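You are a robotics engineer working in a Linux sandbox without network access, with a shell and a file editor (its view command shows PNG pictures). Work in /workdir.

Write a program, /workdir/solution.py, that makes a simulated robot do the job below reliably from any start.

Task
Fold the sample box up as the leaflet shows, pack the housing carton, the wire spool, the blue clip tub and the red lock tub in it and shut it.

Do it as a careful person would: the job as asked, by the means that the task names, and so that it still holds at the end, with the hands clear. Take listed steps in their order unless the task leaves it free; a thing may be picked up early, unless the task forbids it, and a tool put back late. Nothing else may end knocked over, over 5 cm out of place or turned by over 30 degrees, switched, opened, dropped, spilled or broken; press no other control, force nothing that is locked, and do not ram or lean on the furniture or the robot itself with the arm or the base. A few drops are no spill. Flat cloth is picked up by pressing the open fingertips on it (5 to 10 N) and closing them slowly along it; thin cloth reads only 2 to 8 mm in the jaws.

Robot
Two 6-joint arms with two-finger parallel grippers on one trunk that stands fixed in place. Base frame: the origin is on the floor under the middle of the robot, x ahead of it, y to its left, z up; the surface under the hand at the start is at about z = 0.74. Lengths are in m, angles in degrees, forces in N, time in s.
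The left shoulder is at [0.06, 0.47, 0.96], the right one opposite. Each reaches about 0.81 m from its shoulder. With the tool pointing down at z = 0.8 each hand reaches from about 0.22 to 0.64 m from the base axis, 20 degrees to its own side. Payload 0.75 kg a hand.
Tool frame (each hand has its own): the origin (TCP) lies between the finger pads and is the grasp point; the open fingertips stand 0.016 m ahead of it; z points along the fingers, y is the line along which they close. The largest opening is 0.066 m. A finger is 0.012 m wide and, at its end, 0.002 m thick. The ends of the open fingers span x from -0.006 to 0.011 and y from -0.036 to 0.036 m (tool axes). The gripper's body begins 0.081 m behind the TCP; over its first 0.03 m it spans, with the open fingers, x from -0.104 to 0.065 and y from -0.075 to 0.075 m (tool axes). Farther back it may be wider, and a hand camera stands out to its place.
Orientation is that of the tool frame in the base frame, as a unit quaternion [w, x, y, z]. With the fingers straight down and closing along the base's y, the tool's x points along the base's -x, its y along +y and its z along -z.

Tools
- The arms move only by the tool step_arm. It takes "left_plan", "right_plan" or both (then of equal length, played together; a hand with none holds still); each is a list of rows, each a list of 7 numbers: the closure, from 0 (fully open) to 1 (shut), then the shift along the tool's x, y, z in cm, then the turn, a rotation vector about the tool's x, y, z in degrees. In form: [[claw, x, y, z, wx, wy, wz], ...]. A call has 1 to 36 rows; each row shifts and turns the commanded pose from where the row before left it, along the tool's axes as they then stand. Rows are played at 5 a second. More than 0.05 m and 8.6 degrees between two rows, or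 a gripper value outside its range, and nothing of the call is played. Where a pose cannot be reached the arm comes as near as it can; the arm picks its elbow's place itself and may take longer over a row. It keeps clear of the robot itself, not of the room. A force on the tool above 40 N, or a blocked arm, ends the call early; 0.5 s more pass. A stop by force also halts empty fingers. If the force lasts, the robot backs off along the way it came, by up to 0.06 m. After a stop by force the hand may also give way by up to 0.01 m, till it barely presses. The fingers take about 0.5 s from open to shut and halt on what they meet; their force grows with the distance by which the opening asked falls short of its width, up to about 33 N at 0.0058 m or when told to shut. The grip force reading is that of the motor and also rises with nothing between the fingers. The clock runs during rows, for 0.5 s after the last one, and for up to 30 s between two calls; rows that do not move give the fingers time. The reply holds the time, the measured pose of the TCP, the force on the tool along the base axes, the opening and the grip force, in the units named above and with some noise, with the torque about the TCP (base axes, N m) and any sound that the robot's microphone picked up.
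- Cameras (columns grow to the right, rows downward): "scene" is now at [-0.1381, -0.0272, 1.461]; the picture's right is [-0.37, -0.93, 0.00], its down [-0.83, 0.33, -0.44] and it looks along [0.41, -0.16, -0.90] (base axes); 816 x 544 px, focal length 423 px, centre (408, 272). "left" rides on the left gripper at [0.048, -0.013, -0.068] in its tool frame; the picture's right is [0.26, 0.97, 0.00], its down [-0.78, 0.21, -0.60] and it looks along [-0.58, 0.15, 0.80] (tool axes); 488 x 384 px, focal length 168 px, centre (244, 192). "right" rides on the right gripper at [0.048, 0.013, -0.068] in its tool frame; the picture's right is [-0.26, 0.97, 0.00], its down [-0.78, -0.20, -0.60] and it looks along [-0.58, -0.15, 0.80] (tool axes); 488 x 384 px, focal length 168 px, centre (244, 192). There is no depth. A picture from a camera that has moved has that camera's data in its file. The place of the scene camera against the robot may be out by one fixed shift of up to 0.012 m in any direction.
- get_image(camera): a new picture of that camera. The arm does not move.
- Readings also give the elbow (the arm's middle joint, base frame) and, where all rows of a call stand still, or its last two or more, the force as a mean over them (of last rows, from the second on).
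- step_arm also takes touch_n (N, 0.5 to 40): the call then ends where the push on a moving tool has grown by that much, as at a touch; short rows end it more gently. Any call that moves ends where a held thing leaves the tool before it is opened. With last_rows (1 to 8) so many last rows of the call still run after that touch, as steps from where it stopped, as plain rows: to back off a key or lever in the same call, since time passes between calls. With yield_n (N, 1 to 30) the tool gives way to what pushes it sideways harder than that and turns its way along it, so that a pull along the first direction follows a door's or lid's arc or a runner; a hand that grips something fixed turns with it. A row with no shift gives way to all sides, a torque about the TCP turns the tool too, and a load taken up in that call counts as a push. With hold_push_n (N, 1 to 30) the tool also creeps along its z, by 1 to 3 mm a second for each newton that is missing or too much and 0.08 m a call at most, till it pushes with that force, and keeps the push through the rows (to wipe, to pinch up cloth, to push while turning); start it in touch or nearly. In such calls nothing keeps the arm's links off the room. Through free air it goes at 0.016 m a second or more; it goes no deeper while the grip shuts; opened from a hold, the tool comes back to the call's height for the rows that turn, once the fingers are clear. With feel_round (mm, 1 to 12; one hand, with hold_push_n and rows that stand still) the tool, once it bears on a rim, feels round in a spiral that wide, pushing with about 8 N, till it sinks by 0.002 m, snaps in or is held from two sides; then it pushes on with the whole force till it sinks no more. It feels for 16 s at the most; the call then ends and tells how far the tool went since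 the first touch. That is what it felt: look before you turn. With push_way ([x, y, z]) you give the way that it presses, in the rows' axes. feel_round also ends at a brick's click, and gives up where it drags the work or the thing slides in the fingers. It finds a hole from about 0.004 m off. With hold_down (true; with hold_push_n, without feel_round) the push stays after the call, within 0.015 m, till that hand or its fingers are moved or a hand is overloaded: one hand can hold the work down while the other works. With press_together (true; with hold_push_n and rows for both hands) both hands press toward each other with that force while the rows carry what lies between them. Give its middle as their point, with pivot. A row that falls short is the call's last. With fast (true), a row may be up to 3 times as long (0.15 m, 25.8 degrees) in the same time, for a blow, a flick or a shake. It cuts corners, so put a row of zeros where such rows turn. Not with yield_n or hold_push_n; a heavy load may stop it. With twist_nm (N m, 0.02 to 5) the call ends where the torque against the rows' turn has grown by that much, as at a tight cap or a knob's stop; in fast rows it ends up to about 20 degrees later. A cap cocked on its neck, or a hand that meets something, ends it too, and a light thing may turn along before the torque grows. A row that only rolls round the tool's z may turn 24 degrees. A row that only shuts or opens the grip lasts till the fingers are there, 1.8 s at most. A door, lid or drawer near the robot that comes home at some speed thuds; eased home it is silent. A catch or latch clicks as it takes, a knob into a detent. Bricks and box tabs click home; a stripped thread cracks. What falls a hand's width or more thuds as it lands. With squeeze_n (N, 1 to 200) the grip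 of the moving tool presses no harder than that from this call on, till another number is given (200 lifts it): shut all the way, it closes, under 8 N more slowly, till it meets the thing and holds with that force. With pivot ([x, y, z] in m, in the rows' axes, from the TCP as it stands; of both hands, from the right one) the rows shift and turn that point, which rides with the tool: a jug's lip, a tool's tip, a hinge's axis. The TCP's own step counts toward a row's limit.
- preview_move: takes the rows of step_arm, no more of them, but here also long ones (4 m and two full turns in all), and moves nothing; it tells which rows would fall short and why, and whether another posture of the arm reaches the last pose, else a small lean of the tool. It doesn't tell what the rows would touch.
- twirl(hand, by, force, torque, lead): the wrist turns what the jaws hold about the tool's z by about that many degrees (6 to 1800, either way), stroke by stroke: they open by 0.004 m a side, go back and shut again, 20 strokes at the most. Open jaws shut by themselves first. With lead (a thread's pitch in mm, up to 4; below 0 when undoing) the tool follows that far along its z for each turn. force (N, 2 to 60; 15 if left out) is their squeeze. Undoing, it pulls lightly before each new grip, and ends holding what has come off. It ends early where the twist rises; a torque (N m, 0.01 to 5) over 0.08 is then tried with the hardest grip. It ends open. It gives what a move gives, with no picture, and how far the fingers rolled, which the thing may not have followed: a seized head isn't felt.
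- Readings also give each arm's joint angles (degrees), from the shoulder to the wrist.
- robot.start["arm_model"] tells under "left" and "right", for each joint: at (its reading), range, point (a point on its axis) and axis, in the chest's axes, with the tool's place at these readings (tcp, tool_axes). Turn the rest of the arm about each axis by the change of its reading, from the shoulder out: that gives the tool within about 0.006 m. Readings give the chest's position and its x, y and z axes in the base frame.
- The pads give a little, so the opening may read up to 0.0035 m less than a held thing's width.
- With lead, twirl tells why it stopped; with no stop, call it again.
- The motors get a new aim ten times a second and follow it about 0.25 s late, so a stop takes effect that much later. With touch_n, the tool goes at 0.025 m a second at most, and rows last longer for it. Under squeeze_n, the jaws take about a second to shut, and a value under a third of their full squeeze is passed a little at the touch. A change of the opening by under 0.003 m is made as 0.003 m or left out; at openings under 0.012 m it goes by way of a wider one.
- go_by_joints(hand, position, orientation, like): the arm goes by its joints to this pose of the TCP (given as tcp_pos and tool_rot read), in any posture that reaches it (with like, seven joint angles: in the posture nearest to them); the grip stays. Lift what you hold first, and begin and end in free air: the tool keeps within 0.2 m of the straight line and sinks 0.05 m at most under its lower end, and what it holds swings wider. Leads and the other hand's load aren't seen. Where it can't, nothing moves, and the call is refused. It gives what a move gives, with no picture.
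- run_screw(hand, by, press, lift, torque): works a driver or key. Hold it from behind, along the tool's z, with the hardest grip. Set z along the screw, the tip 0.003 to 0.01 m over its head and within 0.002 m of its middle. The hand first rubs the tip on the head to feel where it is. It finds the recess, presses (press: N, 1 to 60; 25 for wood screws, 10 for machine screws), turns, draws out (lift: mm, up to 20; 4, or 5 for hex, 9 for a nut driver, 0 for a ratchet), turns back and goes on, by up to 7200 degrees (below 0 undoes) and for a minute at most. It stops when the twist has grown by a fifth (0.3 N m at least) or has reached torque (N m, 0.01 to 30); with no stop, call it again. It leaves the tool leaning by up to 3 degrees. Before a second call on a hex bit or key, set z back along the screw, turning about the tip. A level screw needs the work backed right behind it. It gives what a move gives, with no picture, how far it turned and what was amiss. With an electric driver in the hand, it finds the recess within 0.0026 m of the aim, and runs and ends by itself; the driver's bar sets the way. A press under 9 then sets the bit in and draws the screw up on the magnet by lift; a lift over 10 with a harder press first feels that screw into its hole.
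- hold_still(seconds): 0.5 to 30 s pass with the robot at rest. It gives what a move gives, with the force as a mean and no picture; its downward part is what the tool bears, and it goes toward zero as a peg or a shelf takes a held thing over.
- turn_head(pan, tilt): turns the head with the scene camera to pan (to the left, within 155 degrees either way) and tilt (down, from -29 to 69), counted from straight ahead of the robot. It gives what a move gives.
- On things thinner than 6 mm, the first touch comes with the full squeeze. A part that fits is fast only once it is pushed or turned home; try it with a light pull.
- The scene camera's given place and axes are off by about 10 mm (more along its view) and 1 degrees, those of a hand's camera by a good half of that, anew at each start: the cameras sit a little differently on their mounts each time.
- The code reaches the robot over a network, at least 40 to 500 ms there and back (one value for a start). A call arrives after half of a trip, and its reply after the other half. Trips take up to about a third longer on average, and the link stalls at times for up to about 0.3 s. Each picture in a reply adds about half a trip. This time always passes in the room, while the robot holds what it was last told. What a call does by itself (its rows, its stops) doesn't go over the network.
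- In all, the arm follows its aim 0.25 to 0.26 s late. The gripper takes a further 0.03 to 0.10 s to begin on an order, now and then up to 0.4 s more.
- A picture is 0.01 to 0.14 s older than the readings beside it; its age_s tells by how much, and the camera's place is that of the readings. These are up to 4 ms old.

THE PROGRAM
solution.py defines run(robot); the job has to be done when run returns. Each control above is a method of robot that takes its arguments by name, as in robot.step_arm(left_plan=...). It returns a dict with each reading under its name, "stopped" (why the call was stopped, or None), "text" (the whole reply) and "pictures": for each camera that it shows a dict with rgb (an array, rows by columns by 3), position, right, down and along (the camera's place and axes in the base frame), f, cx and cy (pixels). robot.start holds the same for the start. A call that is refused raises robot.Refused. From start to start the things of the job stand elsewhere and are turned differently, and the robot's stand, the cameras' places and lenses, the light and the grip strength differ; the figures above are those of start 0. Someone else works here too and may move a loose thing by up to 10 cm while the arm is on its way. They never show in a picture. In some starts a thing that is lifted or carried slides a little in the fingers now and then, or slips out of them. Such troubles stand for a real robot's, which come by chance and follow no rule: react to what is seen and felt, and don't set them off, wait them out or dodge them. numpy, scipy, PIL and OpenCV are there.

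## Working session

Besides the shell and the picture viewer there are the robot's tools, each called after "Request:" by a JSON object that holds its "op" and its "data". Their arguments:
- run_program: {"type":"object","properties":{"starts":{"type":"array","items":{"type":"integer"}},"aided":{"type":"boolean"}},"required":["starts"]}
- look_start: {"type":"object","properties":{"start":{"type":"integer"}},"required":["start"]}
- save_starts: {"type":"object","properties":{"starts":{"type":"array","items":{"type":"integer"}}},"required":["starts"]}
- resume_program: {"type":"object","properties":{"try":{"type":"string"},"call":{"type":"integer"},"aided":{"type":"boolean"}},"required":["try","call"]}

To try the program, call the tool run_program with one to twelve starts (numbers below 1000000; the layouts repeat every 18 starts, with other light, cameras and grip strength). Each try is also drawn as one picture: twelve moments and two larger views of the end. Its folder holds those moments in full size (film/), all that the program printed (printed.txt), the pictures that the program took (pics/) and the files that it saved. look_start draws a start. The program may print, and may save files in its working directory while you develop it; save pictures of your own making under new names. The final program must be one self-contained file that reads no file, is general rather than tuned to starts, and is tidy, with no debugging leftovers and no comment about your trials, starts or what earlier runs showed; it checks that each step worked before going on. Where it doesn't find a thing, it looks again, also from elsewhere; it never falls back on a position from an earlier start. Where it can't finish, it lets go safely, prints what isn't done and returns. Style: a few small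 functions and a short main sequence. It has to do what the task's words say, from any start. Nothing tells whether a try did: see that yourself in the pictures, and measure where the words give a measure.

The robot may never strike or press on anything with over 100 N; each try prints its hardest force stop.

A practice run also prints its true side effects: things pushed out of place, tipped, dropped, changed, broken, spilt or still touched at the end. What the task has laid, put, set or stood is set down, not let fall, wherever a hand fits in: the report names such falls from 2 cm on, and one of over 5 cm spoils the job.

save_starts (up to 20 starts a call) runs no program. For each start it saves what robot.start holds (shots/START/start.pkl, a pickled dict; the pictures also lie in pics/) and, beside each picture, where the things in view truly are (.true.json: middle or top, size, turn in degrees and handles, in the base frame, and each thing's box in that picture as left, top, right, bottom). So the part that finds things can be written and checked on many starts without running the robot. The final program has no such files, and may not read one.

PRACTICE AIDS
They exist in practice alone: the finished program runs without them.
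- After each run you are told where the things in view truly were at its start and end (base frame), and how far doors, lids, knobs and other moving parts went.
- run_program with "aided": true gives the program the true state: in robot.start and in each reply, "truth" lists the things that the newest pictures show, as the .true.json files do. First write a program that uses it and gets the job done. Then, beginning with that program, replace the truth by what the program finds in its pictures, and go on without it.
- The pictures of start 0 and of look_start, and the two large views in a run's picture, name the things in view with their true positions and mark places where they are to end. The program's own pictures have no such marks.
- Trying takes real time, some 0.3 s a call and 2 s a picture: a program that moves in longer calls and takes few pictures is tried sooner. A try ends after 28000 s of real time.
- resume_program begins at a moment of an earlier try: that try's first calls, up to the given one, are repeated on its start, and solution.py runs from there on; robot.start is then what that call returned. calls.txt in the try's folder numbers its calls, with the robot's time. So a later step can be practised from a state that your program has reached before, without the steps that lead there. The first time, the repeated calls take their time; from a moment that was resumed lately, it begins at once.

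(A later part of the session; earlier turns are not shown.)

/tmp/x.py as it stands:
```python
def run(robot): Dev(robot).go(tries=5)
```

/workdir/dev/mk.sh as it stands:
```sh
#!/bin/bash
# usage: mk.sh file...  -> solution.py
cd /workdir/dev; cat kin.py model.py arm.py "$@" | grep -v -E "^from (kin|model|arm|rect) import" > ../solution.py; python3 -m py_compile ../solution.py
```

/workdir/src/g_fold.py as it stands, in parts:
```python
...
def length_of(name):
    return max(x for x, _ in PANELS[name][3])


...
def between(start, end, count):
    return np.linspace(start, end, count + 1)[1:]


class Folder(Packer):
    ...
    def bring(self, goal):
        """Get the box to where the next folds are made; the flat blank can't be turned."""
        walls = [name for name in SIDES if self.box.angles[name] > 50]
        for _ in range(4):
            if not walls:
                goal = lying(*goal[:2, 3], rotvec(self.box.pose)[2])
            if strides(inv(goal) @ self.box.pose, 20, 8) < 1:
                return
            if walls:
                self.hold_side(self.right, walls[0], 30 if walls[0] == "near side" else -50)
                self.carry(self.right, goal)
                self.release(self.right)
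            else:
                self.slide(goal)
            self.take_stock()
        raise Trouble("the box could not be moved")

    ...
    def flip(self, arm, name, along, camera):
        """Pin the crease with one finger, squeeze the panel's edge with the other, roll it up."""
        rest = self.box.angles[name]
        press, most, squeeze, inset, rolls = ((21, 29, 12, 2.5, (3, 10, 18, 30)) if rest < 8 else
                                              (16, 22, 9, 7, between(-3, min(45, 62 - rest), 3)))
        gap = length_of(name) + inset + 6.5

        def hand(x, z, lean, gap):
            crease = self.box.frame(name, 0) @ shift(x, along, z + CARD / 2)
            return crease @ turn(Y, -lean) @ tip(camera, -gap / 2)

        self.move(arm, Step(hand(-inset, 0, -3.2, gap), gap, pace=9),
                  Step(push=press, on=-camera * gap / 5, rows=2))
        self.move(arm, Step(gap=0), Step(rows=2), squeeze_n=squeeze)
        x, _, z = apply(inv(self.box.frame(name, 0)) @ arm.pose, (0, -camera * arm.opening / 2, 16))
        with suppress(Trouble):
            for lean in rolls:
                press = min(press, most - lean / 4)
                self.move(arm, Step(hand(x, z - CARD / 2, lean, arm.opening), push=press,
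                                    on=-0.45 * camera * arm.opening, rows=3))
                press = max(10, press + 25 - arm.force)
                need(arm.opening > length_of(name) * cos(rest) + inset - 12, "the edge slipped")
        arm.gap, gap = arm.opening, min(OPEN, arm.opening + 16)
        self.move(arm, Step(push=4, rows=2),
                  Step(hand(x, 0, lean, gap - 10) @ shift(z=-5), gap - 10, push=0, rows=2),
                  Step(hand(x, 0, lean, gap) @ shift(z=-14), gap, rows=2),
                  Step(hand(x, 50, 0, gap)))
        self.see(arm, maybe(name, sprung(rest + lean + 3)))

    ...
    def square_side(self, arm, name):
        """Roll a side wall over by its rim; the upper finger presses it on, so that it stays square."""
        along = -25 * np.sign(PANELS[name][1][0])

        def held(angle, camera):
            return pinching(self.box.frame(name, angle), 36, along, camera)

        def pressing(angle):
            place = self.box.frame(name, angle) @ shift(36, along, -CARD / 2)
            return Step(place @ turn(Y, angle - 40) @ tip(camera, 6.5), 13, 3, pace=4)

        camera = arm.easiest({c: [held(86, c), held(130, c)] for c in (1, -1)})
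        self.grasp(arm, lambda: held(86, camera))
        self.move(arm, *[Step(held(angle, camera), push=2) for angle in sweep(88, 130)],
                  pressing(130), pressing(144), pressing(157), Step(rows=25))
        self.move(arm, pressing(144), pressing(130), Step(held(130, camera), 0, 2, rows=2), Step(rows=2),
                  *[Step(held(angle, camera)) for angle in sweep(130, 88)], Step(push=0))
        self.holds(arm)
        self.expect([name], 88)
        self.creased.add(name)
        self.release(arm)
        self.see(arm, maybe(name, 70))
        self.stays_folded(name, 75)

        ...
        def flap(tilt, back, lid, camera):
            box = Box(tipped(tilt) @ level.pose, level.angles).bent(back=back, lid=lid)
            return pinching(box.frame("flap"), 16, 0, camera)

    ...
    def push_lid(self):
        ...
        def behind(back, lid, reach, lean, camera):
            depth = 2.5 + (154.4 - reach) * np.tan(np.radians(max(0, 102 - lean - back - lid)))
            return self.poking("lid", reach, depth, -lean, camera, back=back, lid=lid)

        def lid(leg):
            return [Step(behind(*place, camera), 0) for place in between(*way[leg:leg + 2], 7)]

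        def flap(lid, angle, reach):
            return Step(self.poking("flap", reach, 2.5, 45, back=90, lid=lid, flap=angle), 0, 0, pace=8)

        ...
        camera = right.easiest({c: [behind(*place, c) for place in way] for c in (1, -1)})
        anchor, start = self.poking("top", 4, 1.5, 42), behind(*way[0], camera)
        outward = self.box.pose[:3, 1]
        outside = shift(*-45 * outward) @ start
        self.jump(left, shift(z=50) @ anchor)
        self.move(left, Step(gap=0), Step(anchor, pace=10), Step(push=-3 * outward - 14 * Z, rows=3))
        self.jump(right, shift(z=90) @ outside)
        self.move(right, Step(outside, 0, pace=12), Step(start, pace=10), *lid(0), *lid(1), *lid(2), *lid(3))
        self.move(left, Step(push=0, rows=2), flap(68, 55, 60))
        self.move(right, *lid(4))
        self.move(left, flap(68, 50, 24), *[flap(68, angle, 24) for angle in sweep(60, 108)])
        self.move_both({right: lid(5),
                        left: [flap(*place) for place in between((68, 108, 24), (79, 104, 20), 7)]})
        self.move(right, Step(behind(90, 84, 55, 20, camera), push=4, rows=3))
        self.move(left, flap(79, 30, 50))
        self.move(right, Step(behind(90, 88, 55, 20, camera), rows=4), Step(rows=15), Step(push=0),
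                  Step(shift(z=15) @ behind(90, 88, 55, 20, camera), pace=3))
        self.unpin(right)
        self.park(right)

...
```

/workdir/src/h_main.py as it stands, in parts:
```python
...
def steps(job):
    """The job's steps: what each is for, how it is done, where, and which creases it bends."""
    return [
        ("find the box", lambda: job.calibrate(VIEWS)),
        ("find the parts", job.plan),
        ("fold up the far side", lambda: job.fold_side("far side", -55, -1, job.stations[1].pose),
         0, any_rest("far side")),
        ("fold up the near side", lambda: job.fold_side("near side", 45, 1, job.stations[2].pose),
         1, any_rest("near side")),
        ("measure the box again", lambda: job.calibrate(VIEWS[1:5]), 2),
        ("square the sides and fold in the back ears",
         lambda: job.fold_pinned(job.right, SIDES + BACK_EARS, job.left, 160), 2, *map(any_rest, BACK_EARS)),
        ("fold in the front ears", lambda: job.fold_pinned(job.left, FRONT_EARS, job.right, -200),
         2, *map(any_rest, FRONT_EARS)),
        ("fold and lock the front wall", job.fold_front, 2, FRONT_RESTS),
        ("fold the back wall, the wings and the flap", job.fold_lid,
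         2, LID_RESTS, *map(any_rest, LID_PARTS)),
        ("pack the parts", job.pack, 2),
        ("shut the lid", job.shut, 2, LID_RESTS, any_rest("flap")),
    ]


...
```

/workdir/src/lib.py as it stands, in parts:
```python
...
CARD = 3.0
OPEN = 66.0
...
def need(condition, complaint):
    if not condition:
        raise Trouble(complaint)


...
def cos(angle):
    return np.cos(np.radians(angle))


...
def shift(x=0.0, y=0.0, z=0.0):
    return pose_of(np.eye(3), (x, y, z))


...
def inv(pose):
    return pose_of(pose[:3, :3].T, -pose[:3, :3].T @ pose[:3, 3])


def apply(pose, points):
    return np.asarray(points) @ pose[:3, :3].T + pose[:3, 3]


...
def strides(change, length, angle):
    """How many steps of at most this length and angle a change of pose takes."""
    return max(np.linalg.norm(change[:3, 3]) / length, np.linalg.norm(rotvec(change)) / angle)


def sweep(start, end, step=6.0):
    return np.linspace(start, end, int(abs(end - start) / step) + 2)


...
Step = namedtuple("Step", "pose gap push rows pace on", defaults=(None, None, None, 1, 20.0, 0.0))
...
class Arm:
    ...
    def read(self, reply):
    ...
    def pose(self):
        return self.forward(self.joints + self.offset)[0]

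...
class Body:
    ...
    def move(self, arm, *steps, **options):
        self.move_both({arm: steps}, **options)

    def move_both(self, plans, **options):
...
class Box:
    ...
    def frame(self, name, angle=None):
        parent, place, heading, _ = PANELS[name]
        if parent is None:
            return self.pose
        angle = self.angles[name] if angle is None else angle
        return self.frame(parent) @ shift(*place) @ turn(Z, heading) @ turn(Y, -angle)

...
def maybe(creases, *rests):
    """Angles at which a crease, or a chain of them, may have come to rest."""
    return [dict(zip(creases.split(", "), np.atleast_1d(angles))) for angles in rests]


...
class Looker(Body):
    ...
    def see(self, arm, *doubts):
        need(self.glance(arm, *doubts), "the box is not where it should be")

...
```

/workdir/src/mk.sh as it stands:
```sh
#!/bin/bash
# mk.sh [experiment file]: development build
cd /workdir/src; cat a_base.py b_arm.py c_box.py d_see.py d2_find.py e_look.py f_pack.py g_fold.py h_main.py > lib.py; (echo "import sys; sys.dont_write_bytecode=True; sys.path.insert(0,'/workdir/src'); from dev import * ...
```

```bash
cd /workdir/src; python3 - <<'P'
def sub(f,a,b):
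    s=open(f).read(); assert s.count(a)==1,(f,a,s.count(a)); open(f,'w').write(s.replace(a,b))
sub('g_fold.py','''        self.move(left, Step(push=0, rows=2), flap(68, 55, 60))
        self.move(right, *lid(4))
        self.move(left, flap(68, 50, 24), *[flap(68, angle, 24) for angle in sweep(60, 108)])
        self.move_both({right: lid(5),
                        left: [flap(*place) for place in between((68, 108, 24), (79, 104, 20), 7)]})
        self.move(right, Step(behind(90, 84, 55, 20, camera), push=4, rows=3))
''','''        self.move(left, Step(push=0, rows=2), flap(68, 55, 60))
        self.move(right, *lid(4))
        self.move(left, flap(66, 50, 26), *[flap(65, angle, 26) for angle in sweep(60, 112)])
        self.move_both({right: lid(5),
                        left: [flap(*place) for place in between((65, 112, 26), (75, 109, 27), 7)]})
        self.move_both({right: [Step(behind(90, 84, 55, 20, camera), push=4, rows=4), Step(rows=2)],
                        left: [Step(rows=3), flap(84, 95, 8)._replace(rows=3)]})
        need(right.pose[2, 3] < right.aim[2, 3] + 4.5, "the flap did not go in")
''')
sub('g_fold.py','''            if strides(inv(goal) @ self.box.pose, 20, 8) < 1:
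                return
''','''            lid_is_up = self.box.angles["back"] + self.box.angles["lid"] > 60
            if lid_is_up or strides(inv(goal) @ self.box.pose, 20, 8) < 1:
                return
''')
sub('g_fold.py','along = -25 * np.sign','along = -60 * np.sign')
sub('h_main.py','job.left, 160)','job.left, 122)')
s=open('g_fold.py').read()
a=s.index('        self.move(arm, Step(hand(-inset'); b=s.index('        self.see(arm, maybe(name, sprung')
s=s[:a]+'''        x, lean = -inset, 0
        with suppress(Trouble):
            self.move(arm, Step(hand(x, 0, -3.2, gap), gap, pace=9),
                      Step(push=press, on=-camera * gap / 5, rows=2))
            self.move(arm, Step(gap=0), Step(rows=2), squeeze_n=squeeze)
            x, _, z = apply(inv(self.box.frame(name, 0)) @ arm.pose, (0, -camera * arm.opening / 2, 16))
            for lean in rolls:
                press = min(press, most - lean / 4)
                self.move(arm, Step(hand(x, z - CARD / 2, lean, arm.opening), push=press,
                                    on=-0.45 * camera * arm.opening, rows=3))
                press = max(10, press + 25 - arm.force)
                if arm.opening < length_of(name) * cos(rest) + inset - 12:
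                    break
            self.move(arm, Step(push=10, on=-0.45 * camera * arm.opening), Step(gap=arm.opening, push=4),
                      Step(rows=1))
        arm.gap, gap = arm.opening, min(OPEN, arm.opening + 16)
        self.move(arm, Step(hand(x, 0, lean, gap - 10) @ shift(z=-5), gap - 10, push=0, rows=2),
                  Step(hand(x, 0, lean, gap) @ shift(z=-14), gap, rows=2), Step(hand(x, 50, 0, gap)))
'''+s[b:]
open('g_fold.py','w').write(s)
P
bash mk.sh /tmp/x.py; cd ../dev; cat dryall.sh; bash dryall.sh 2>&1 | cut -c1-200
```

```text
cd /workdir/dev; timeout 550 python3 dry2.py 0 1 2 3 4 5 6 7 8 > /tmp/a.txt 2>&1 & timeout 550 python3 dry2.py 9 10 11 12 13 14 15 16 17 > /tmp/b.txt 2>&1; wait; cat /tmp/a.txt /tmp/b.txt | grep -v '^done' | sed 's/flip:plat=[0-9]* take_wall:plat=[0-9]*//; s/roll:hands=[0-9]* lift_front:hands=[0-9]* stroke:hands=[0-9]* unpin:hands=[0-9]*//'; python3 plans.py
0 738 s lrlt0 lhc22 lws22 lws22 lhc22 rbct0 lrlt0 | calibrate@1718:plat=1 move_part@1094:tester=4 roll@1379:hands=-20 pick@32:tester=5 move_part@1142:tester=5 cpu 17
1 717 s lws0 lbct0 lrlt22 lws12 lhc0 lbct0 | roll@1379:hands=-20 cpu 15
2 763 s lviews5 lbct0 lhc12 lws30 rrlt30 lws22 lhc12 lbct0 rrlt0 | roll@1379:hands=-20 cpu 16
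3 718 s lhc0 lbct0 lws22 lhc12 lrlt0 lbct0 | roll@1379:hands=-20 cpu 15
4 701 s lhc0 lbct12 lrlt12 lws0 lhc0 | roll@1379:hands=-20 cpu 14
5 734 s lws0 lbct0 lrlt0 lbct12 lhc12 lws0 lrlt0 | calibrate@1718:plat=1 roll@1379:hands=-20 pick@32:tester=15 move_part@1142:tester=15 cpu 15
6 728 s lrlt0 lws12 lbct12 lhc12 lrlt0 lws0 | calibrate@1718:plat=1 roll@1379:hands=-20 cpu 15
7 757 s lrlt0 lws0 rhc0 lbct12 lrlt12 rhc0 lws0 | roll@1379:hands=-20 cpu 16
8 693 s lrlt22 lbct12 lws0 lhc0 | roll@1379:hands=-20 cpu 18
9 722 s lviews5 lbct0 lhc12 rws22 lhc12 lrlt12 lbct0 | move_part@1094:tester=7 roll@1379:hands=-20 pick@32:tester=-1 move_part@1142:tester=-1 cpu 16
10 734 s lws0 lrlt0 lbct0 lhc12 lbct12 lrlt0 lws0 | calibrate@1718:plat=-7 move_part@1094:tester=16 roll@1379:hands=-20 pick@32:tester=8 move_part@1142:tester=8 cpu 15
11 738 s lws0 lbct0 lrlt12 lrlt12 lhc12 lws0 lbct0 | roll@1379:hands=-20 pick@32:tester=18 move_part@1142:tester=18 cpu 15
12 728 s lrlt0 lbct0 lws12 lhc12 lbct0 lrlt0 | roll@1379:hands=-20 pick@32:tester=15 move_part@1142:tester=15 cpu 15
13 735 s lrlt0 lhc0 lws12 lws12 lbct12 lrlt0 lhc0 | calibrate@1718:plat=1 move_part@1094:tester=14 roll@1379:hands=-20 pick@32:tester=15 move_part@1142:tester=15 cpu 15
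14 734 s lrlt0 lbct0 lws12 lws12 lhc12 lrlt0 lbct0 | calibrate@1718:plat=1 move_part@1094:tester=14 roll@1379:hands=-20 pick@32:tester=15 move_part@1142:tester=15 cpu 15
15 682 s lws12 lrlt12 lbct0 lhc0 | roll@1379:hands=-20 cpu 13
16 740 s lhc12 lws22 rbct37 lrlt30 lws22 lhc12 rbct0 | roll@1379:hands=-20 pick@32:tester=-3 move_part@1142:tester=-3 cpu 18
17 711 s lbct0 lws22 lhc12 lbct0 lrlt0 | roll@1379:hands=-20 cpu 16
```

```bash
cd /workdir; ls; wc -l src/*.py; ls runs | tail -5
```

```text
__pycache__
dev
keep
pics
runs
shots
solution.py
src
start0
v
   107 src/a_base.py
   221 src/b_arm.py
   154 src/c_box.py
   112 src/d2_find.py
   193 src/d_see.py
    90 src/dev.py
   182 src/e_look.py
   186 src/f_pack.py
   500 src/g_fold.py
    95 src/h_main.py
  1750 src/lib.py
  3590 total
073_start7
074_start7
075_start13
075_start14
075_start20
```

```bash
cd /workdir; cat src/h_main.py; cat src/mk.sh; cat src/final.sh; cat /tmp/x.py; cat /tmp/y.py
```

```text
# ---------------------------------------------------------------- the job

def stations(start, edge, shoulder):
    """Where the box lies for the far side, the near side and all the rest.

    Each place suits the arms' reach and keeps the creases behind the table's near edge.
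    """
    y, farther = np.clip(start[1, 3] + 30, -170, -90), max(0, edge - 263)
    if distance(apply(start, (112, -55, 0)), shoulder) > 540:
        start = lying(max(350, edge + 75), y, rotvec(start)[2])
    sides = {"far side": 70, "near side": 70}
    return [Box(start, sides | {"near side": 0}),
            Box(lying(max(398, edge + 102), y + 10, 0), sides),
            Box(lying(338 + farther, -30 + 0.4 * farther, 0), sides)]


class Job(Folder):
    """Takes the steps in turn, and again where one did not work."""

    def plan(self):
        """Map the table and choose where the box will lie."""
        self.take_stock()
        picture = self.overview()
        things = clearance(shadow(self.box, PLAN, picture.pose[:3, 3])) < 12
        for place in self.places():
            things |= distance(PLAN, place + 12 * unit((place - picture.pose[:3, 3]) * (1, 1, 0))) < 54
        bare, low = (bare_table(picture, clearance(things) < 40, blur) for blur in (1, 9))
        edge = PLAN[(bare.sum(1) > 20).argmax(), 0, 0]
        self.table = (bare | things) & (PLAN[..., 0] >= edge)
        self.headroom = clearance(~(low | things | (PLAN[..., 0] < edge + 30)))
        self.stations = stations(self.box.pose, edge, self.right.shoulder)

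    def recover(self, doubts):
        """Let go, find the box again and see how far the creases in doubt are folded."""
        self.let_go()
        if doubts:
            self.box = Box(levelled(self.search(self.overview()).model.pose), self.box.angles)
            crease = min(doubts[0][0])
            arm = self.left if "front" in crease else self.right
            self.inspect(arm, -150 if crease == "back" else 20, *doubts * 2)

    def attempt(self, step, station=None, *doubts):
        """Do a step with the box at its station and the way clear, in up to six tries."""
        for tries in range(6):
            try:
                if tries:
                    self.recover(doubts)
                if station is not None:
                    self.take_stock()
                    self.clear_way(self.stations[station:])
                    self.bring(self.stations[station].pose)
                return step()
            except Trouble as trouble:
                print("Trouble:", trouble)
        raise Trouble("too many tries")


def steps(job):
    """The job's steps: what each is for, how it is done, where, and which creases it bends."""
    return [
        ("find the box", lambda: job.calibrate(VIEWS)),
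        ("find the parts", job.plan),
        ("fold up the far side", lambda: job.fold_side("far side", -55, -1, job.stations[1].pose),
         0, any_rest("far side")),
        ("fold up the near side", lambda: job.fold_side("near side", 45, 1, job.stations[2].pose),
         1, any_rest("near side")),
        ("measure the box again", lambda: job.calibrate(VIEWS[1:5]), 2),
        ("square the sides and fold in the back ears",
         lambda: job.fold_pinned(job.right, SIDES + BACK_EARS, job.left, 122), 2, *map(any_rest, BACK_EARS)),
        ("fold in the front ears", lambda: job.fold_pinned(job.left, FRONT_EARS, job.right, -200),
         2, *map(any_rest, FRONT_EARS)),
        ("fold and lock the front wall", job.fold_front, 2, FRONT_RESTS),
        ("fold the back wall, the wings and the flap", job.fold_lid,
         2, LID_RESTS, *map(any_rest, LID_PARTS)),
        ("pack the parts", job.pack, 2),
        ("shut the lid", job.shut, 2, LID_RESTS, any_rest("flap")),
    ]


def run(robot):
    job = Job(robot, robot.start)
    robot.turn_head(pan=0, tilt=58)
    to_do = steps(job)
    try:
        while to_do:
            job.attempt(*to_do[0][1:])
            to_do.pop(0)
        print("The box is folded, packed and shut.")
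    except Trouble:
        print("Not done:", "; ".join(step[0] for step in to_do))
    job.let_go()
    with suppress(Trouble):
        job.park()
#!/bin/bash
# mk.sh [experiment file]: development build
cd /workdir/src; cat a_base.py b_arm.py c_box.py d_see.py d2_find.py e_look.py f_pack.py g_fold.py h_main.py > lib.py; (echo "import sys; sys.dont_write_bytecode=True; sys.path.insert(0,'/workdir/src'); from dev import *"; cat "${@:-/dev/null}") > ../solution.py; python3 -B -c "import dev"
#!/bin/bash
# builds the self-contained program without the development hooks
cd /workdir/src; bash mk.sh; python3 - <<'P'
import re
s=open('lib.py').read()
s=re.sub(r'    def note_\w+\(self, \*a\):\n        pass\n\n','',s)
s=re.sub(r' *self\.note_\w+\(.*\)\n','',s)
assert 'note_' not in s
open('../solution.py','w').write(s); compile(s,'s','exec')
P
def run(robot): Dev(robot).go(tries=5)
def run(robot): Dev(robot).go(until=8,tries=3)
```

```bash
cd /workdir; cat src/g_fold.py
```

```text
# ---------------------------------------------------------------- folding

SIDES = ["near side", "far side"]
FRONT_EARS = ["far front ear", "near front ear"]
BACK_EARS = ["near back ear", "far back ear"]
WINGS = ["far wing", "near wing"]
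LID_PARTS = WINGS + ["flap"]


def pinching(panel, reach, along=0.0, camera=1, slant=0.0):
    """The hand taking a panel by its faces, its fingertips `reach` from the hinge."""
    return panel @ shift(reach, along) @ turn(Z, slant) @ turn(Y, 90) @ tip(camera)


def length_of(name):
    return max(x for x, _ in PANELS[name][3])


def sprung(angle):
    """Where a crease comes to rest after a fold to this angle."""
    return max(0.0, 0.56 * (angle - 9))


def between(start, end, count):
    return np.linspace(start, end, count + 1)[1:]


class Folder(Packer):
    """Makes the folds."""

    def expect(self, names, angle):
        self.box = self.box.bent(**dict.fromkeys(names, angle))

    def stays_folded(self, name, least):
        if self.box.angles[name] < least:
            self.creased.discard(name)
            raise Trouble(f"the {name} does not stay folded")

    def holds(self, arm, layers=1):
        need(CARD * layers - 2.3 < arm.opening < 1.5 + 3.6 * layers, f"the {arm.name} hand lost the card")

    def grasp(self, arm, grip, layers=1):
        """Pinch a standing panel; grip gives the hand's pose for the box as last seen."""
        self.jump(arm, grip() @ shift(z=-75))
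        self.move(arm, Step(grip() @ shift(z=-60), 40))
        self.glance(arm, slid=4)
        self.move(arm, Step(grip() @ shift(z=-30)), Step(grip(), pace=10), Step(gap=0, rows=4),
                  Step(rows=2))
        self.holds(arm, layers)

    def roll(self, arm, held, start, most, end, rows=25, push=None):
        """Roll a pinched panel over, keep it there so that the crease sets, and bring it back."""
        self.move(arm, *[Step(held(angle), push=push) for angle in sweep(start, most)], Step(rows=rows))
        self.move(arm, *[Step(held(angle)) for angle in sweep(most, end)], Step(push=0))
        self.holds(arm)

    def hold_side(self, arm, name, along):
        def held(camera):
            return pinching(self.box.frame(name, 88), 24, along, camera)

        camera = arm.easiest({c: [held(c)] for c in (1, -1)})
        self.grasp(arm, lambda: held(camera))

    def carry(self, arm, goal):
        """Move the box that the hand holds."""
        end = goal @ inv(levelled(self.box.pose)) @ arm.aim
        self.move(arm, Step(shift(z=2) @ end, pace=12), Step(end))
        self.box = Box(goal, self.box.angles)

    def slide(self, goal):
        """Press the open fingertips on the blank and drag it."""
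        arm = self.right
        spots = [shift(0, y, CARD / 2) @ turn(Z, 90) @ tip() for y in (-45, -200)]
        spot = next((spot for spot in spots if arm.margin(
            [shift(z=90) @ self.box.pose @ spot, self.box.pose @ spot, goal @ spot]) > 7), None)
        need(spot is not None, "the box is out of reach")
        self.jump(arm, shift(z=90) @ self.box.pose @ spot)
        self.move(arm, Step(shift(z=70) @ self.box.pose @ spot, OPEN))
        self.see(arm)
        self.move(arm, Step(self.box.pose @ spot, pace=12), Step(push=9, rows=3),
                  Step(goal @ spot, pace=10), Step(rows=2), Step(push=0, rows=2),
                  Step(shift(z=90) @ goal @ spot))
        self.box = Box(goal, self.box.angles)

    def bring(self, goal):
        """Get the box to where the next folds are made; the flat blank can't be turned."""
        walls = [name for name in SIDES if self.box.angles[name] > 50]
        for _ in range(4):
            if not walls:
                goal = lying(*goal[:2, 3], rotvec(self.box.pose)[2])
            lid_is_up = self.box.angles["back"] + self.box.angles["lid"] > 60
            if lid_is_up or strides(inv(goal) @ self.box.pose, 20, 8) < 1:
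                return
            if walls:
                self.hold_side(self.right, walls[0], 30 if walls[0] == "near side" else -50)
                self.carry(self.right, goal)
                self.release(self.right)
            else:
                self.slide(goal)
            self.take_stock()
        raise Trouble("the box could not be moved")

    # the side walls

    def flip(self, arm, name, along, camera):
        """Pin the crease with one finger, squeeze the panel's edge with the other, roll it up."""
        rest = self.box.angles[name]
        press, most, squeeze, inset, rolls = ((21, 29, 12, 2.5, (3, 10, 18, 30)) if rest < 8 else
                                              (16, 22, 9, 7, between(-3, min(45, 62 - rest), 3)))
        gap = length_of(name) + inset + 6.5

        def hand(x, z, lean, gap):
            crease = self.box.frame(name, 0) @ shift(x, along, z + CARD / 2)
            return crease @ turn(Y, -lean) @ tip(camera, -gap / 2)

        x, lean = -inset, 0
        with suppress(Trouble):
            self.move(arm, Step(hand(x, 0, -3.2, gap), gap, pace=9),
                      Step(push=press, on=-camera * gap / 5, rows=2))
            self.move(arm, Step(gap=0), Step(rows=2), squeeze_n=squeeze)
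            x, _, z = apply(inv(self.box.frame(name, 0)) @ arm.pose, (0, -camera * arm.opening / 2, 16))
            for lean in rolls:
                press = min(press, most - lean / 4)
                self.move(arm, Step(hand(x, z - CARD / 2, lean, arm.opening), push=press,
                                    on=-0.45 * camera * arm.opening, rows=3))
                press = max(10, press + 25 - arm.force)
                if arm.opening < length_of(name) * cos(rest) + inset - 12:
                    break
            self.move(arm, Step(push=10, on=-0.45 * camera * arm.opening), Step(gap=arm.opening, push=4),
                      Step(rows=1))
        arm.gap, gap = arm.opening, min(OPEN, arm.opening + 16)
        self.move(arm, Step(hand(x, 0, lean, gap - 10) @ shift(z=-5), gap - 10, push=0, rows=2),
                  Step(hand(x, 0, lean, gap) @ shift(z=-14), gap, rows=2), Step(hand(x, 50, 0, gap)))
        self.see(arm, maybe(name, sprung(rest + lean + 3)))

    def take_wall(self, arm, name, along, camera):
        """Close the jaws on a slightly raised wall, which stands it up; returns the grip's reach."""
        angle, length = self.box.angles[name], length_of(name)
        lean = np.clip(43 - angle, 0, 15)
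        edge = self.box.frame(name) @ shift(length, along) @ turn(Y, angle + lean)
        depth = min((length * sin(angle) - 1) / cos(lean), (length - 10) * sin(angle + lean), 26)
        gap = depth * cos(angle + lean) / sin(angle + lean) + 16
        around = edge @ shift(6, 0, -depth) @ tip(camera, gap / 2)
        standing = pinching(self.box.frame(name, 90 - lean), length - 1 - depth, along, camera)
        self.move(arm, Step(around @ shift(z=-35), gap), Step(around, pace=8), squeeze_n=200)
        self.move(arm, Step(gap=0), Step(standing, rows=3), Step(push=7, rows=3))
        self.holds(arm)
        return apply(inv(self.box.pose) @ arm.pose, (3.4, 0, 16))[2] / cos(lean)

    def fold_side(self, name, along, camera, goal):
        """Work a side wall up from the table, fold it over and take the box on to the goal by it."""
        if self.box.angles[name] > 58:
            return
        arm = self.right
        over = self.box.frame(name, 0) @ shift(25, along, 45 + self.box.angles[name] / 3) @ tip(camera)
        self.jump(arm, shift(z=25) @ over)
        self.move(arm, Step(over, OPEN))
        self.see(arm)
        for _ in range(8):
            if self.box.angles[name] < 26:
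                self.flip(arm, name, along, camera)
        need(self.box.angles[name] >= 26, f"the {name} would not come up")
        reach = self.take_wall(arm, name, along, camera)
        self.roll(arm, lambda angle: pinching(self.box.frame(name, angle), reach, along, camera),
                  75, 136, 88, 20, 3)
        self.expect([name], 76)
        self.carry(arm, goal)
        self.release(arm)
        self.see(arm, maybe(name, 40))
        self.stays_folded(name, 58)

    def square_side(self, arm, name):
        """Roll a side wall over by its rim; the upper finger presses it on, so that it stays square."""
        along = -60 * np.sign(PANELS[name][1][0])

        def held(angle, camera):
            return pinching(self.box.frame(name, angle), 36, along, camera)

        def pressing(angle):
            place = self.box.frame(name, angle) @ shift(36, along, -CARD / 2)
            return Step(place @ turn(Y, angle - 40) @ tip(camera, 6.5), 13, 3, pace=4)

        camera = arm.easiest({c: [held(86, c), held(130, c)] for c in (1, -1)})
        self.grasp(arm, lambda: held(86, camera))
        self.move(arm, *[Step(held(angle, camera), push=2) for angle in sweep(88, 130)],
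                  pressing(130), pressing(144), pressing(157), Step(rows=25))
        self.move(arm, pressing(144), pressing(130), Step(held(130, camera), 0, 2, rows=2), Step(rows=2),
                  *[Step(held(angle, camera)) for angle in sweep(130, 88)], Step(push=0))
        self.holds(arm)
        self.expect([name], 88)
        self.creased.add(name)
        self.release(arm)
        self.see(arm, maybe(name, 70))
        self.stays_folded(name, 75)

    # the ears

    def pin(self, arm, y, lean=0, force=12):
        """Hold the blank down with the fingertips, the hand leaning to its own side."""
        side = np.sign(arm.shoulder[1])
        down = shift(0, y, CARD / 2) @ turn(X, -lean * side) @ tip(-side)
        self.jump(arm, shift(z=110) @ self.box.pose @ down)
        self.move(arm, Step(shift(z=80) @ self.box.pose @ down, 60))
        self.see(arm)
        self.move(arm, Step(self.box.pose @ down, 0, pace=12), Step(push=force, rows=2))

    def unpin(self, arm):
        self.move(arm, Step(push=0), Step(shift(z=100) @ arm.aim))

    def fold_ear(self, arm, name):
        """Pinch an ear from above and roll it well past its place."""
        side, up = PANELS[name][0], np.sign(PANELS[name][3][0][1])
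        reach, most, rest = (40, 160, 90) if name in BACK_EARS else (33, 146, 84)

        def held(angle, camera):
            panel = self.box.bent(**{side: 87}).frame(name, angle)
            return pinching(panel, reach, 24 * up, camera, 90 * up)

        start = self.box.angles[name]
        camera = arm.easiest({c: [held(a, c) for a in (start, 80, most)] for c in (1, -1)})
        self.grasp(arm, lambda: held(start, camera))
        self.roll(arm, lambda angle: held(angle, camera), start, most, rest)
        self.expect([name], rest)
        self.creased.add(name)
        self.release(arm)
        self.see(arm, maybe(name, 40))
        self.stays_folded(name, 58)

    def fold_pinned(self, arm, names, helper, y):
        """Make the folds that are still to be made while the helper pins the blank."""
        self.pin(helper, y)
        for name in names:
            if name not in self.creased:
                (self.square_side if name in SIDES else self.fold_ear)(arm, name)
        self.unpin(helper)

    # the front wall

    def at_front(self, x, z, lean, gap, along=0):
        """The left hand leaning outward, its inner fingertip placed from the front crease."""
        return self.box.frame("front", 0) @ shift(x, along, z) @ turn(Y, lean) @ tip(1, -gap / 2)

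    def pushing(self, front, top, inner, lean, gap, force, along=0):
        """That fingertip pushing on the inner wall, with the three creases at these angles."""
        wall = self.box.bent(front=front, top=top, inner=inner).frame("inner")
        x, _, z = apply(inv(self.box.frame("front", 0)) @ wall, (26, 0, -3))
        return Step(self.at_front(x, z, lean, gap, along), gap, force * wall[:3, 2], pace=7)

    def lift_front(self):
        """Lift the blank by a side, get a finger under the front wall and bend it up."""
        left, right = self.arms
        self.jump(left, self.at_front(130, 90, 42, 0, 35))
        self.hold_side(right, "near side", 30)
        right.way_back = [right.aim]
        self.move_both({right: [Step(shift(z=60) @ right.aim, pace=8)],
                        left: [Step(self.at_front(125, 10, 42, 0, 35), 0, pace=10)]})
        self.move(left, Step(self.at_front(72, 9, 42, 0, 35), pace=8))
        self.move_both({right: [Step(right.way_back[0], rows=8), Step(push=10, rows=2)],
                        left: [Step(rows=3), self.pushing(20, 4, 4, 42, 0, 1, 35)._replace(rows=6)]})
        self.move(left, *[self.pushing(a, 5, 4, 42, 0, a / 30, 35) for a in (32, 45, 60)], Step(rows=5),
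                  Step(self.at_front(105, 35, 42, 0, 35), push=0, pace=12),
                  Step(self.at_front(135, 60, 42, 0)))
        self.release(right)
        self.see(right, maybe("front", 30))
        need(self.box.angles["front"] > 14, "the front wall would not come up")

    def roll_front(self):
        """Push the front wall up and roll the inner wall over the ears."""
        left, right = self.arms
        if self.box.angles["top"] + self.box.angles["inner"] > 40:
            self.move(left, Step(self.at_front(60, 76, 43, OPEN), OPEN),
                      Step(self.at_front(-47, 76, 43, OPEN), pace=8),
                      Step(self.at_front(-40, 53, 33, 50), 50, 2, pace=5))
            return need(left.opening < 54, "the inner wall is caught on the ears")
        self.move(left, Step(self.at_front(115, 20, 40, 0), 0, pace=12), self.pushing(22, 1, 1, 40, 0, 0),
                  *[self.pushing(a, 5, 4, 40, 0, a / 30) for a in (35, 50, 65)])
        self.move(left, *[self.pushing(*way) for way in [
            (80, 6, 5, 40, 30, 3), (90, 12, 8, 40, 38, 3), (90, 30, 12, 40, 38, 4)]])
        for way in [(86, 52, 13, 38, 46, 4), (79, 75, 15, 34, 50, 5), (79, 88, 24, 28, 50, 5)]:
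            self.stroke(left, self.pushing(*way), right)

    def tuck_front(self):
        """Pull the inner wall down and pinch it to the front wall."""
        left, right = self.arms
        for *place, gap, down in [(-36.5, 35.5, 25, 42, 5), (-32.5, 25, 12, 36, 7),
                                  (-26.5, 13, 0, 30, 7), (-15.5, 12, 0, 17, 2)]:
            self.stroke(left, Step(self.at_front(*place, gap), gap, down, pace=5), right)
        self.move(left, Step(self.at_front(-7.5, 9, 0, 8), 0, 0, rows=4), Step(rows=3))
        self.holds(left, 3)

    def seat_tabs(self):
        """Wipe one finger down the inner wall, so that its tabs drop into their slots."""
        left, right = self.arms
        outward, left.gap = self.box.pose[:3, 1], left.opening
        with suppress(Trouble):
            self.move(left, Step(self.at_front(-8, 10, 0, 22), 22, 4 * outward, rows=3),
                      Step(self.at_front(-9, 29, 0, 22), push=0, pace=6))
            for x, z, force in [(-8, 25, 4), (-8, 21, 8), (-8, 18, 11), (-8, 15, 7), (-8, 13, 2), (-15, 14, 0)]:
                if self.clicks < 2:
                    self.move_both({
                        left: [Step(self.at_front(x, z, 0, 22), push=force * (outward - Z), rows=4)],
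                        right: [Step(push=-force * outward - 15 * Z, rows=4)]})
            self.move(right, Step(push=15))
        self.release(left, 30)

    def fold_front(self):
        """Fold the double front wall and press its tabs into their slots."""
        left, right = self.arms
        if self.box.angles["front"] < 14:
            self.lift_front()
        if self.box.angles["front"] < 80:
            self.jump(left, self.at_front(135, 80, 42, 0))
            self.pin(right, -36, 22, 15)
            self.roll_front()
            self.tuck_front()
            self.seat_tabs()
            self.unpin(right)
            self.park(right)
        self.inspect(left, 20, FRONT_RESTS)
        need(self.box.angles["front"] > 80, "the tabs missed their slots")
        top = self.box.pose @ shift(0, 77, 48.5) @ tip()
        self.move(left, Step(shift(z=25) @ top, 0), Step(top, pace=8), Step(push=22, rows=10),
                  Step(rows=3))
        self.move(left, Step(push=0), Step(shift(z=60) @ top, 60))
        need(self.clicks, "the tabs did not click home")
        self.expect(["front", "top", "inner", *SIDES, *FRONT_EARS], 90)

    # the lid

    def see_lid(self):
        self.inspect(self.right, -150, LID_RESTS, *[maybe(name, 0, 45) for name in LID_PARTS])

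    def raise_back(self):
        """Tip the tray forward so that the flap can be pinched, and pull the back wall up by it."""
        left, right = self.arms
        level, grip = self.box, left.aim
        edge = level.pose @ shift(0, 83, -CARD / 2)

        def tipped(angle):
            return edge @ turn(X, -angle) @ inv(edge)

        def flap(tilt, back, lid, camera):
            box = Box(tipped(tilt) @ level.pose, level.angles).bent(back=back, lid=lid)
            return pinching(box.frame("flap"), 16, 0, camera)

        back, lid = level.angles["back"], level.angles["lid"]
        tilt = max(0, 35 - back - lid)
        hanging, raised, upright = (tilt, back - tilt / 6, lid - tilt / 12), (0, 50, 4), (0, 88, 14)
        camera = right.easiest({c: [flap(*way, c) for way in (hanging, raised, upright)]
                                for c in (1, -1)})
        left.way_back = [grip]
        self.move(left, *[Step(tipped(angle) @ grip) for angle in sweep(0, tilt, 4)])
        self.jump(right, flap(*hanging, camera) @ shift(z=-70))
        self.move(right, Step(flap(*hanging, camera) @ shift(z=-30), OPEN),
                  Step(flap(*hanging, camera), pace=10), Step(gap=0, rows=4), Step(rows=2))
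        self.holds(right)
        way = between(hanging, raised, 13)
        self.move_both({left: [Step(tipped(angle) @ grip) for angle, *_ in way] + [Step(push=12, rows=2)],
                        right: [Step(flap(*angles, camera), pace=40) for angles in way]})
        left.way_back = []
        self.move(right, *[Step(flap(*angles, camera)) for angles in between(raised, upright, 11)],
                  Step(rows=10))
        self.holds(right)
        self.move(right, *[Step(flap(*angles, camera)) for angles in between(upright, (0, 42, 8), 11)])
        self.box = self.box.bent(back=36, lid=3)
        self.release(right, 50)
        self.see_lid()
        need(self.box.angles["back"] > 25, "the back wall would not come up")

    def fold_wing(self, name):
        """Pinch a wing from its front end and roll it right over, so that it stays square."""
        arm, up = self.right, np.sign(PANELS[name][3][0][1])

        def held(angle, camera, **angles):
            return pinching(self.box.bent(**angles).frame(name, angle), 31, 121 * up, camera, 74 * up)

        start, back = self.box.angles[name], 47 - self.box.angles["lid"]
        camera = arm.easiest({c: [held(start, c), *[held(a, c, back=back) for a in (70, 165, 90)]]
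                              for c in (1, -1)})
        self.grasp(arm, lambda: held(start, camera))
        self.roll(arm, lambda angle: held(angle, camera, back=back), start, 165, 95, 40)
        self.move(arm, Step(held(90, camera)))
        self.expect([name], 90)
        self.release(arm, 30)
        self.see_lid()
        need(self.box.angles[name] > 78, f"the {name} does not stay folded")

    def fold_flap(self):
        """Pinch the flap, lay the lid back on the table and roll the flap over."""
        arm = self.right

        def held(back, lid, flap, camera):
            return pinching(self.box.bent(back=back, lid=lid).frame("flap", flap), 16, 0, camera)

        def resting():
            return [self.box.angles[name] for name in ("back", "lid", "flap")]

        camera = arm.easiest({c: [held(*resting(), c), held(3, 0, 80, c), held(3, 0, 125, c)]
                              for c in (1, -1)})
        self.grasp(arm, lambda: held(*resting(), camera))
        self.move(arm, *[Step(held(*angles, camera)) for angles in between(resting(), (3, 0, 80), 13)])
        self.roll(arm, lambda angle: held(2, 0, angle, camera), 80, 125, 120, push=3)
        self.move(arm, *[Step(held(*angles, camera)) for angles in between((3, 0, 120), (28, 4, 72), 11)])
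        self.box = self.box.bent(back=14, lid=2, flap=72)
        self.release(arm, 40)
        self.see_lid()
        need(self.box.angles["flap"] > 55, "the flap does not stay folded")

    def swing(self, angle):
        """Turn the tray about the left hand's hold on its front wall."""
        self.move(self.left, Step(push=0))
        self.carry(self.left, levelled(self.box.pose) @ nudge([0, 0, 0, 0, 0, angle], (0, 78, 0)))
        self.move(self.left, Step(push=12, rows=2))

    def fold_lid(self):
        """Raise the back wall and fold the lid's wings and flap, the left hand holding the tray."""
        left, right = self.arms
        self.inspect(left, 20)
        self.grasp(left, lambda: self.at_front(-3.4, 20, 0, 0), 3)
        if self.box.angles["back"] < 25 and min(self.box.angles[name] for name in WINGS) < 78:
            self.raise_back()
        self.move(left, Step(push=12, rows=2))
        if self.box.angles["far wing"] < 78:
            self.fold_wing("far wing")
        angle = np.clip((320 - apply(self.box.pose, (-82, -250, 0))[0]) / 5.7, 0, 15)
        self.swing(angle)
        self.see_lid()
        if self.box.angles["near wing"] < 78:
            self.fold_wing("near wing")
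        if self.box.angles["flap"] < 55:
            self.fold_flap()
        self.swing(-angle)
        self.release(left, 30)

    # shutting

    def poking(self, name, reach, depth, lean, camera=1, **angles):
        """The shut fingers at a panel's outer face, the hand leaning to the box's front."""
        place = apply(self.box.bent(**angles).frame(name), (reach, 0, -depth))
        place[2] = max(place[2], TABLE + 7)
        return pose_of(self.box.pose[:3, :3], place) @ turn(X, -lean) @ turn(Z, 90) @ tip(camera)

    def push_lid(self):
        """The right hand pushes the lid over; the left holds the tray, then guides the flap in."""
        left, right = self.arms

        def behind(back, lid, reach, lean, camera):
            depth = 2.5 + (154.4 - reach) * np.tan(np.radians(max(0, 102 - lean - back - lid)))
            return self.poking("lid", reach, depth, -lean, camera, back=back, lid=lid)

        def lid(leg):
            return [Step(behind(*place, camera), 0) for place in between(*way[leg:leg + 2], 7)]

        def flap(lid, angle, reach):
            return Step(self.poking("flap", reach, 2.5, 45, back=90, lid=lid, flap=angle), 0, 0, pace=8)

        rest = self.box.angles["lid"]
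        way = [(self.box.angles["back"] - 5, rest, 140, 45), (50, rest, 135, 42), (88, 0, 125, 35),
               (90, 20, 100, 30), (90, 44, 55, 22), (90, 68, 55, 20), (90, 79, 55, 20)]
        camera = right.easiest({c: [behind(*place, c) for place in way] for c in (1, -1)})
        anchor, start = self.poking("top", 4, 1.5, 42), behind(*way[0], camera)
        outward = self.box.pose[:3, 1]
        outside = shift(*-45 * outward) @ start
        self.jump(left, shift(z=50) @ anchor)
        self.move(left, Step(gap=0), Step(anchor, pace=10), Step(push=-3 * outward - 14 * Z, rows=3))
        self.jump(right, shift(z=90) @ outside)
        self.move(right, Step(outside, 0, pace=12), Step(start, pace=10), *lid(0), *lid(1), *lid(2), *lid(3))
        self.move(left, Step(push=0, rows=2), flap(68, 55, 60))
        self.move(right, *lid(4))
        self.move(left, flap(66, 50, 26), *[flap(65, angle, 26) for angle in sweep(60, 112)])
        self.move_both({right: lid(5),
                        left: [flap(*place) for place in between((65, 112, 26), (75, 109, 27), 7)]})
        self.move_both({right: [Step(behind(90, 84, 55, 20, camera), push=4, rows=4), Step(rows=2)],
                        left: [Step(rows=3), flap(84, 95, 8)._replace(rows=3)]})
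        need(right.pose[2, 3] < right.aim[2, 3] + 4.5, "the flap did not go in")
        self.move(left, flap(79, 30, 50))
        self.move(right, Step(behind(90, 88, 55, 20, camera), rows=4), Step(rows=15), Step(push=0),
                  Step(shift(z=15) @ behind(90, 88, 55, 20, camera), pace=3))
        self.unpin(right)
        self.park(right)

    def shut(self):
        """Shut the lid, press it flush with the front wall and see from behind that it stays so."""
        left, right = self.arms
        self.inspect(left, 20)
        if self.box.angles["back"] + self.box.angles["lid"] < 165:
            self.push_lid()
        seam = self.box.pose @ shift(0, 70, 48.5) @ turn(Z, 90) @ tip()
        self.jump(left, shift(z=70) @ seam)
        self.move(left, Step(shift(z=45) @ seam, 14), Step(seam, pace=5), Step(push=8, rows=3),
                  Step(rows=25), Step(push=0), Step(shift(z=15) @ seam, pace=3), Step(shift(z=70) @ seam, 60))
        self.park()
        self.box = self.box.bent(back=88, lid=92, flap=88)
        self.jump(right, self.box.pose @ shift(50, -130, 150) @ turn(Z, -15) @ turn(X, 55) @ tip(-1))
        self.move(right, Step(gap=OPEN, rows=3))
        self.see(right, LID_RESTS, maybe("flap", 20))
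        need(self.box.angles["back"] + self.box.angles["lid"] > 174 and self.box.angles["flap"] > 60,
             "the lid does not stay shut")
```

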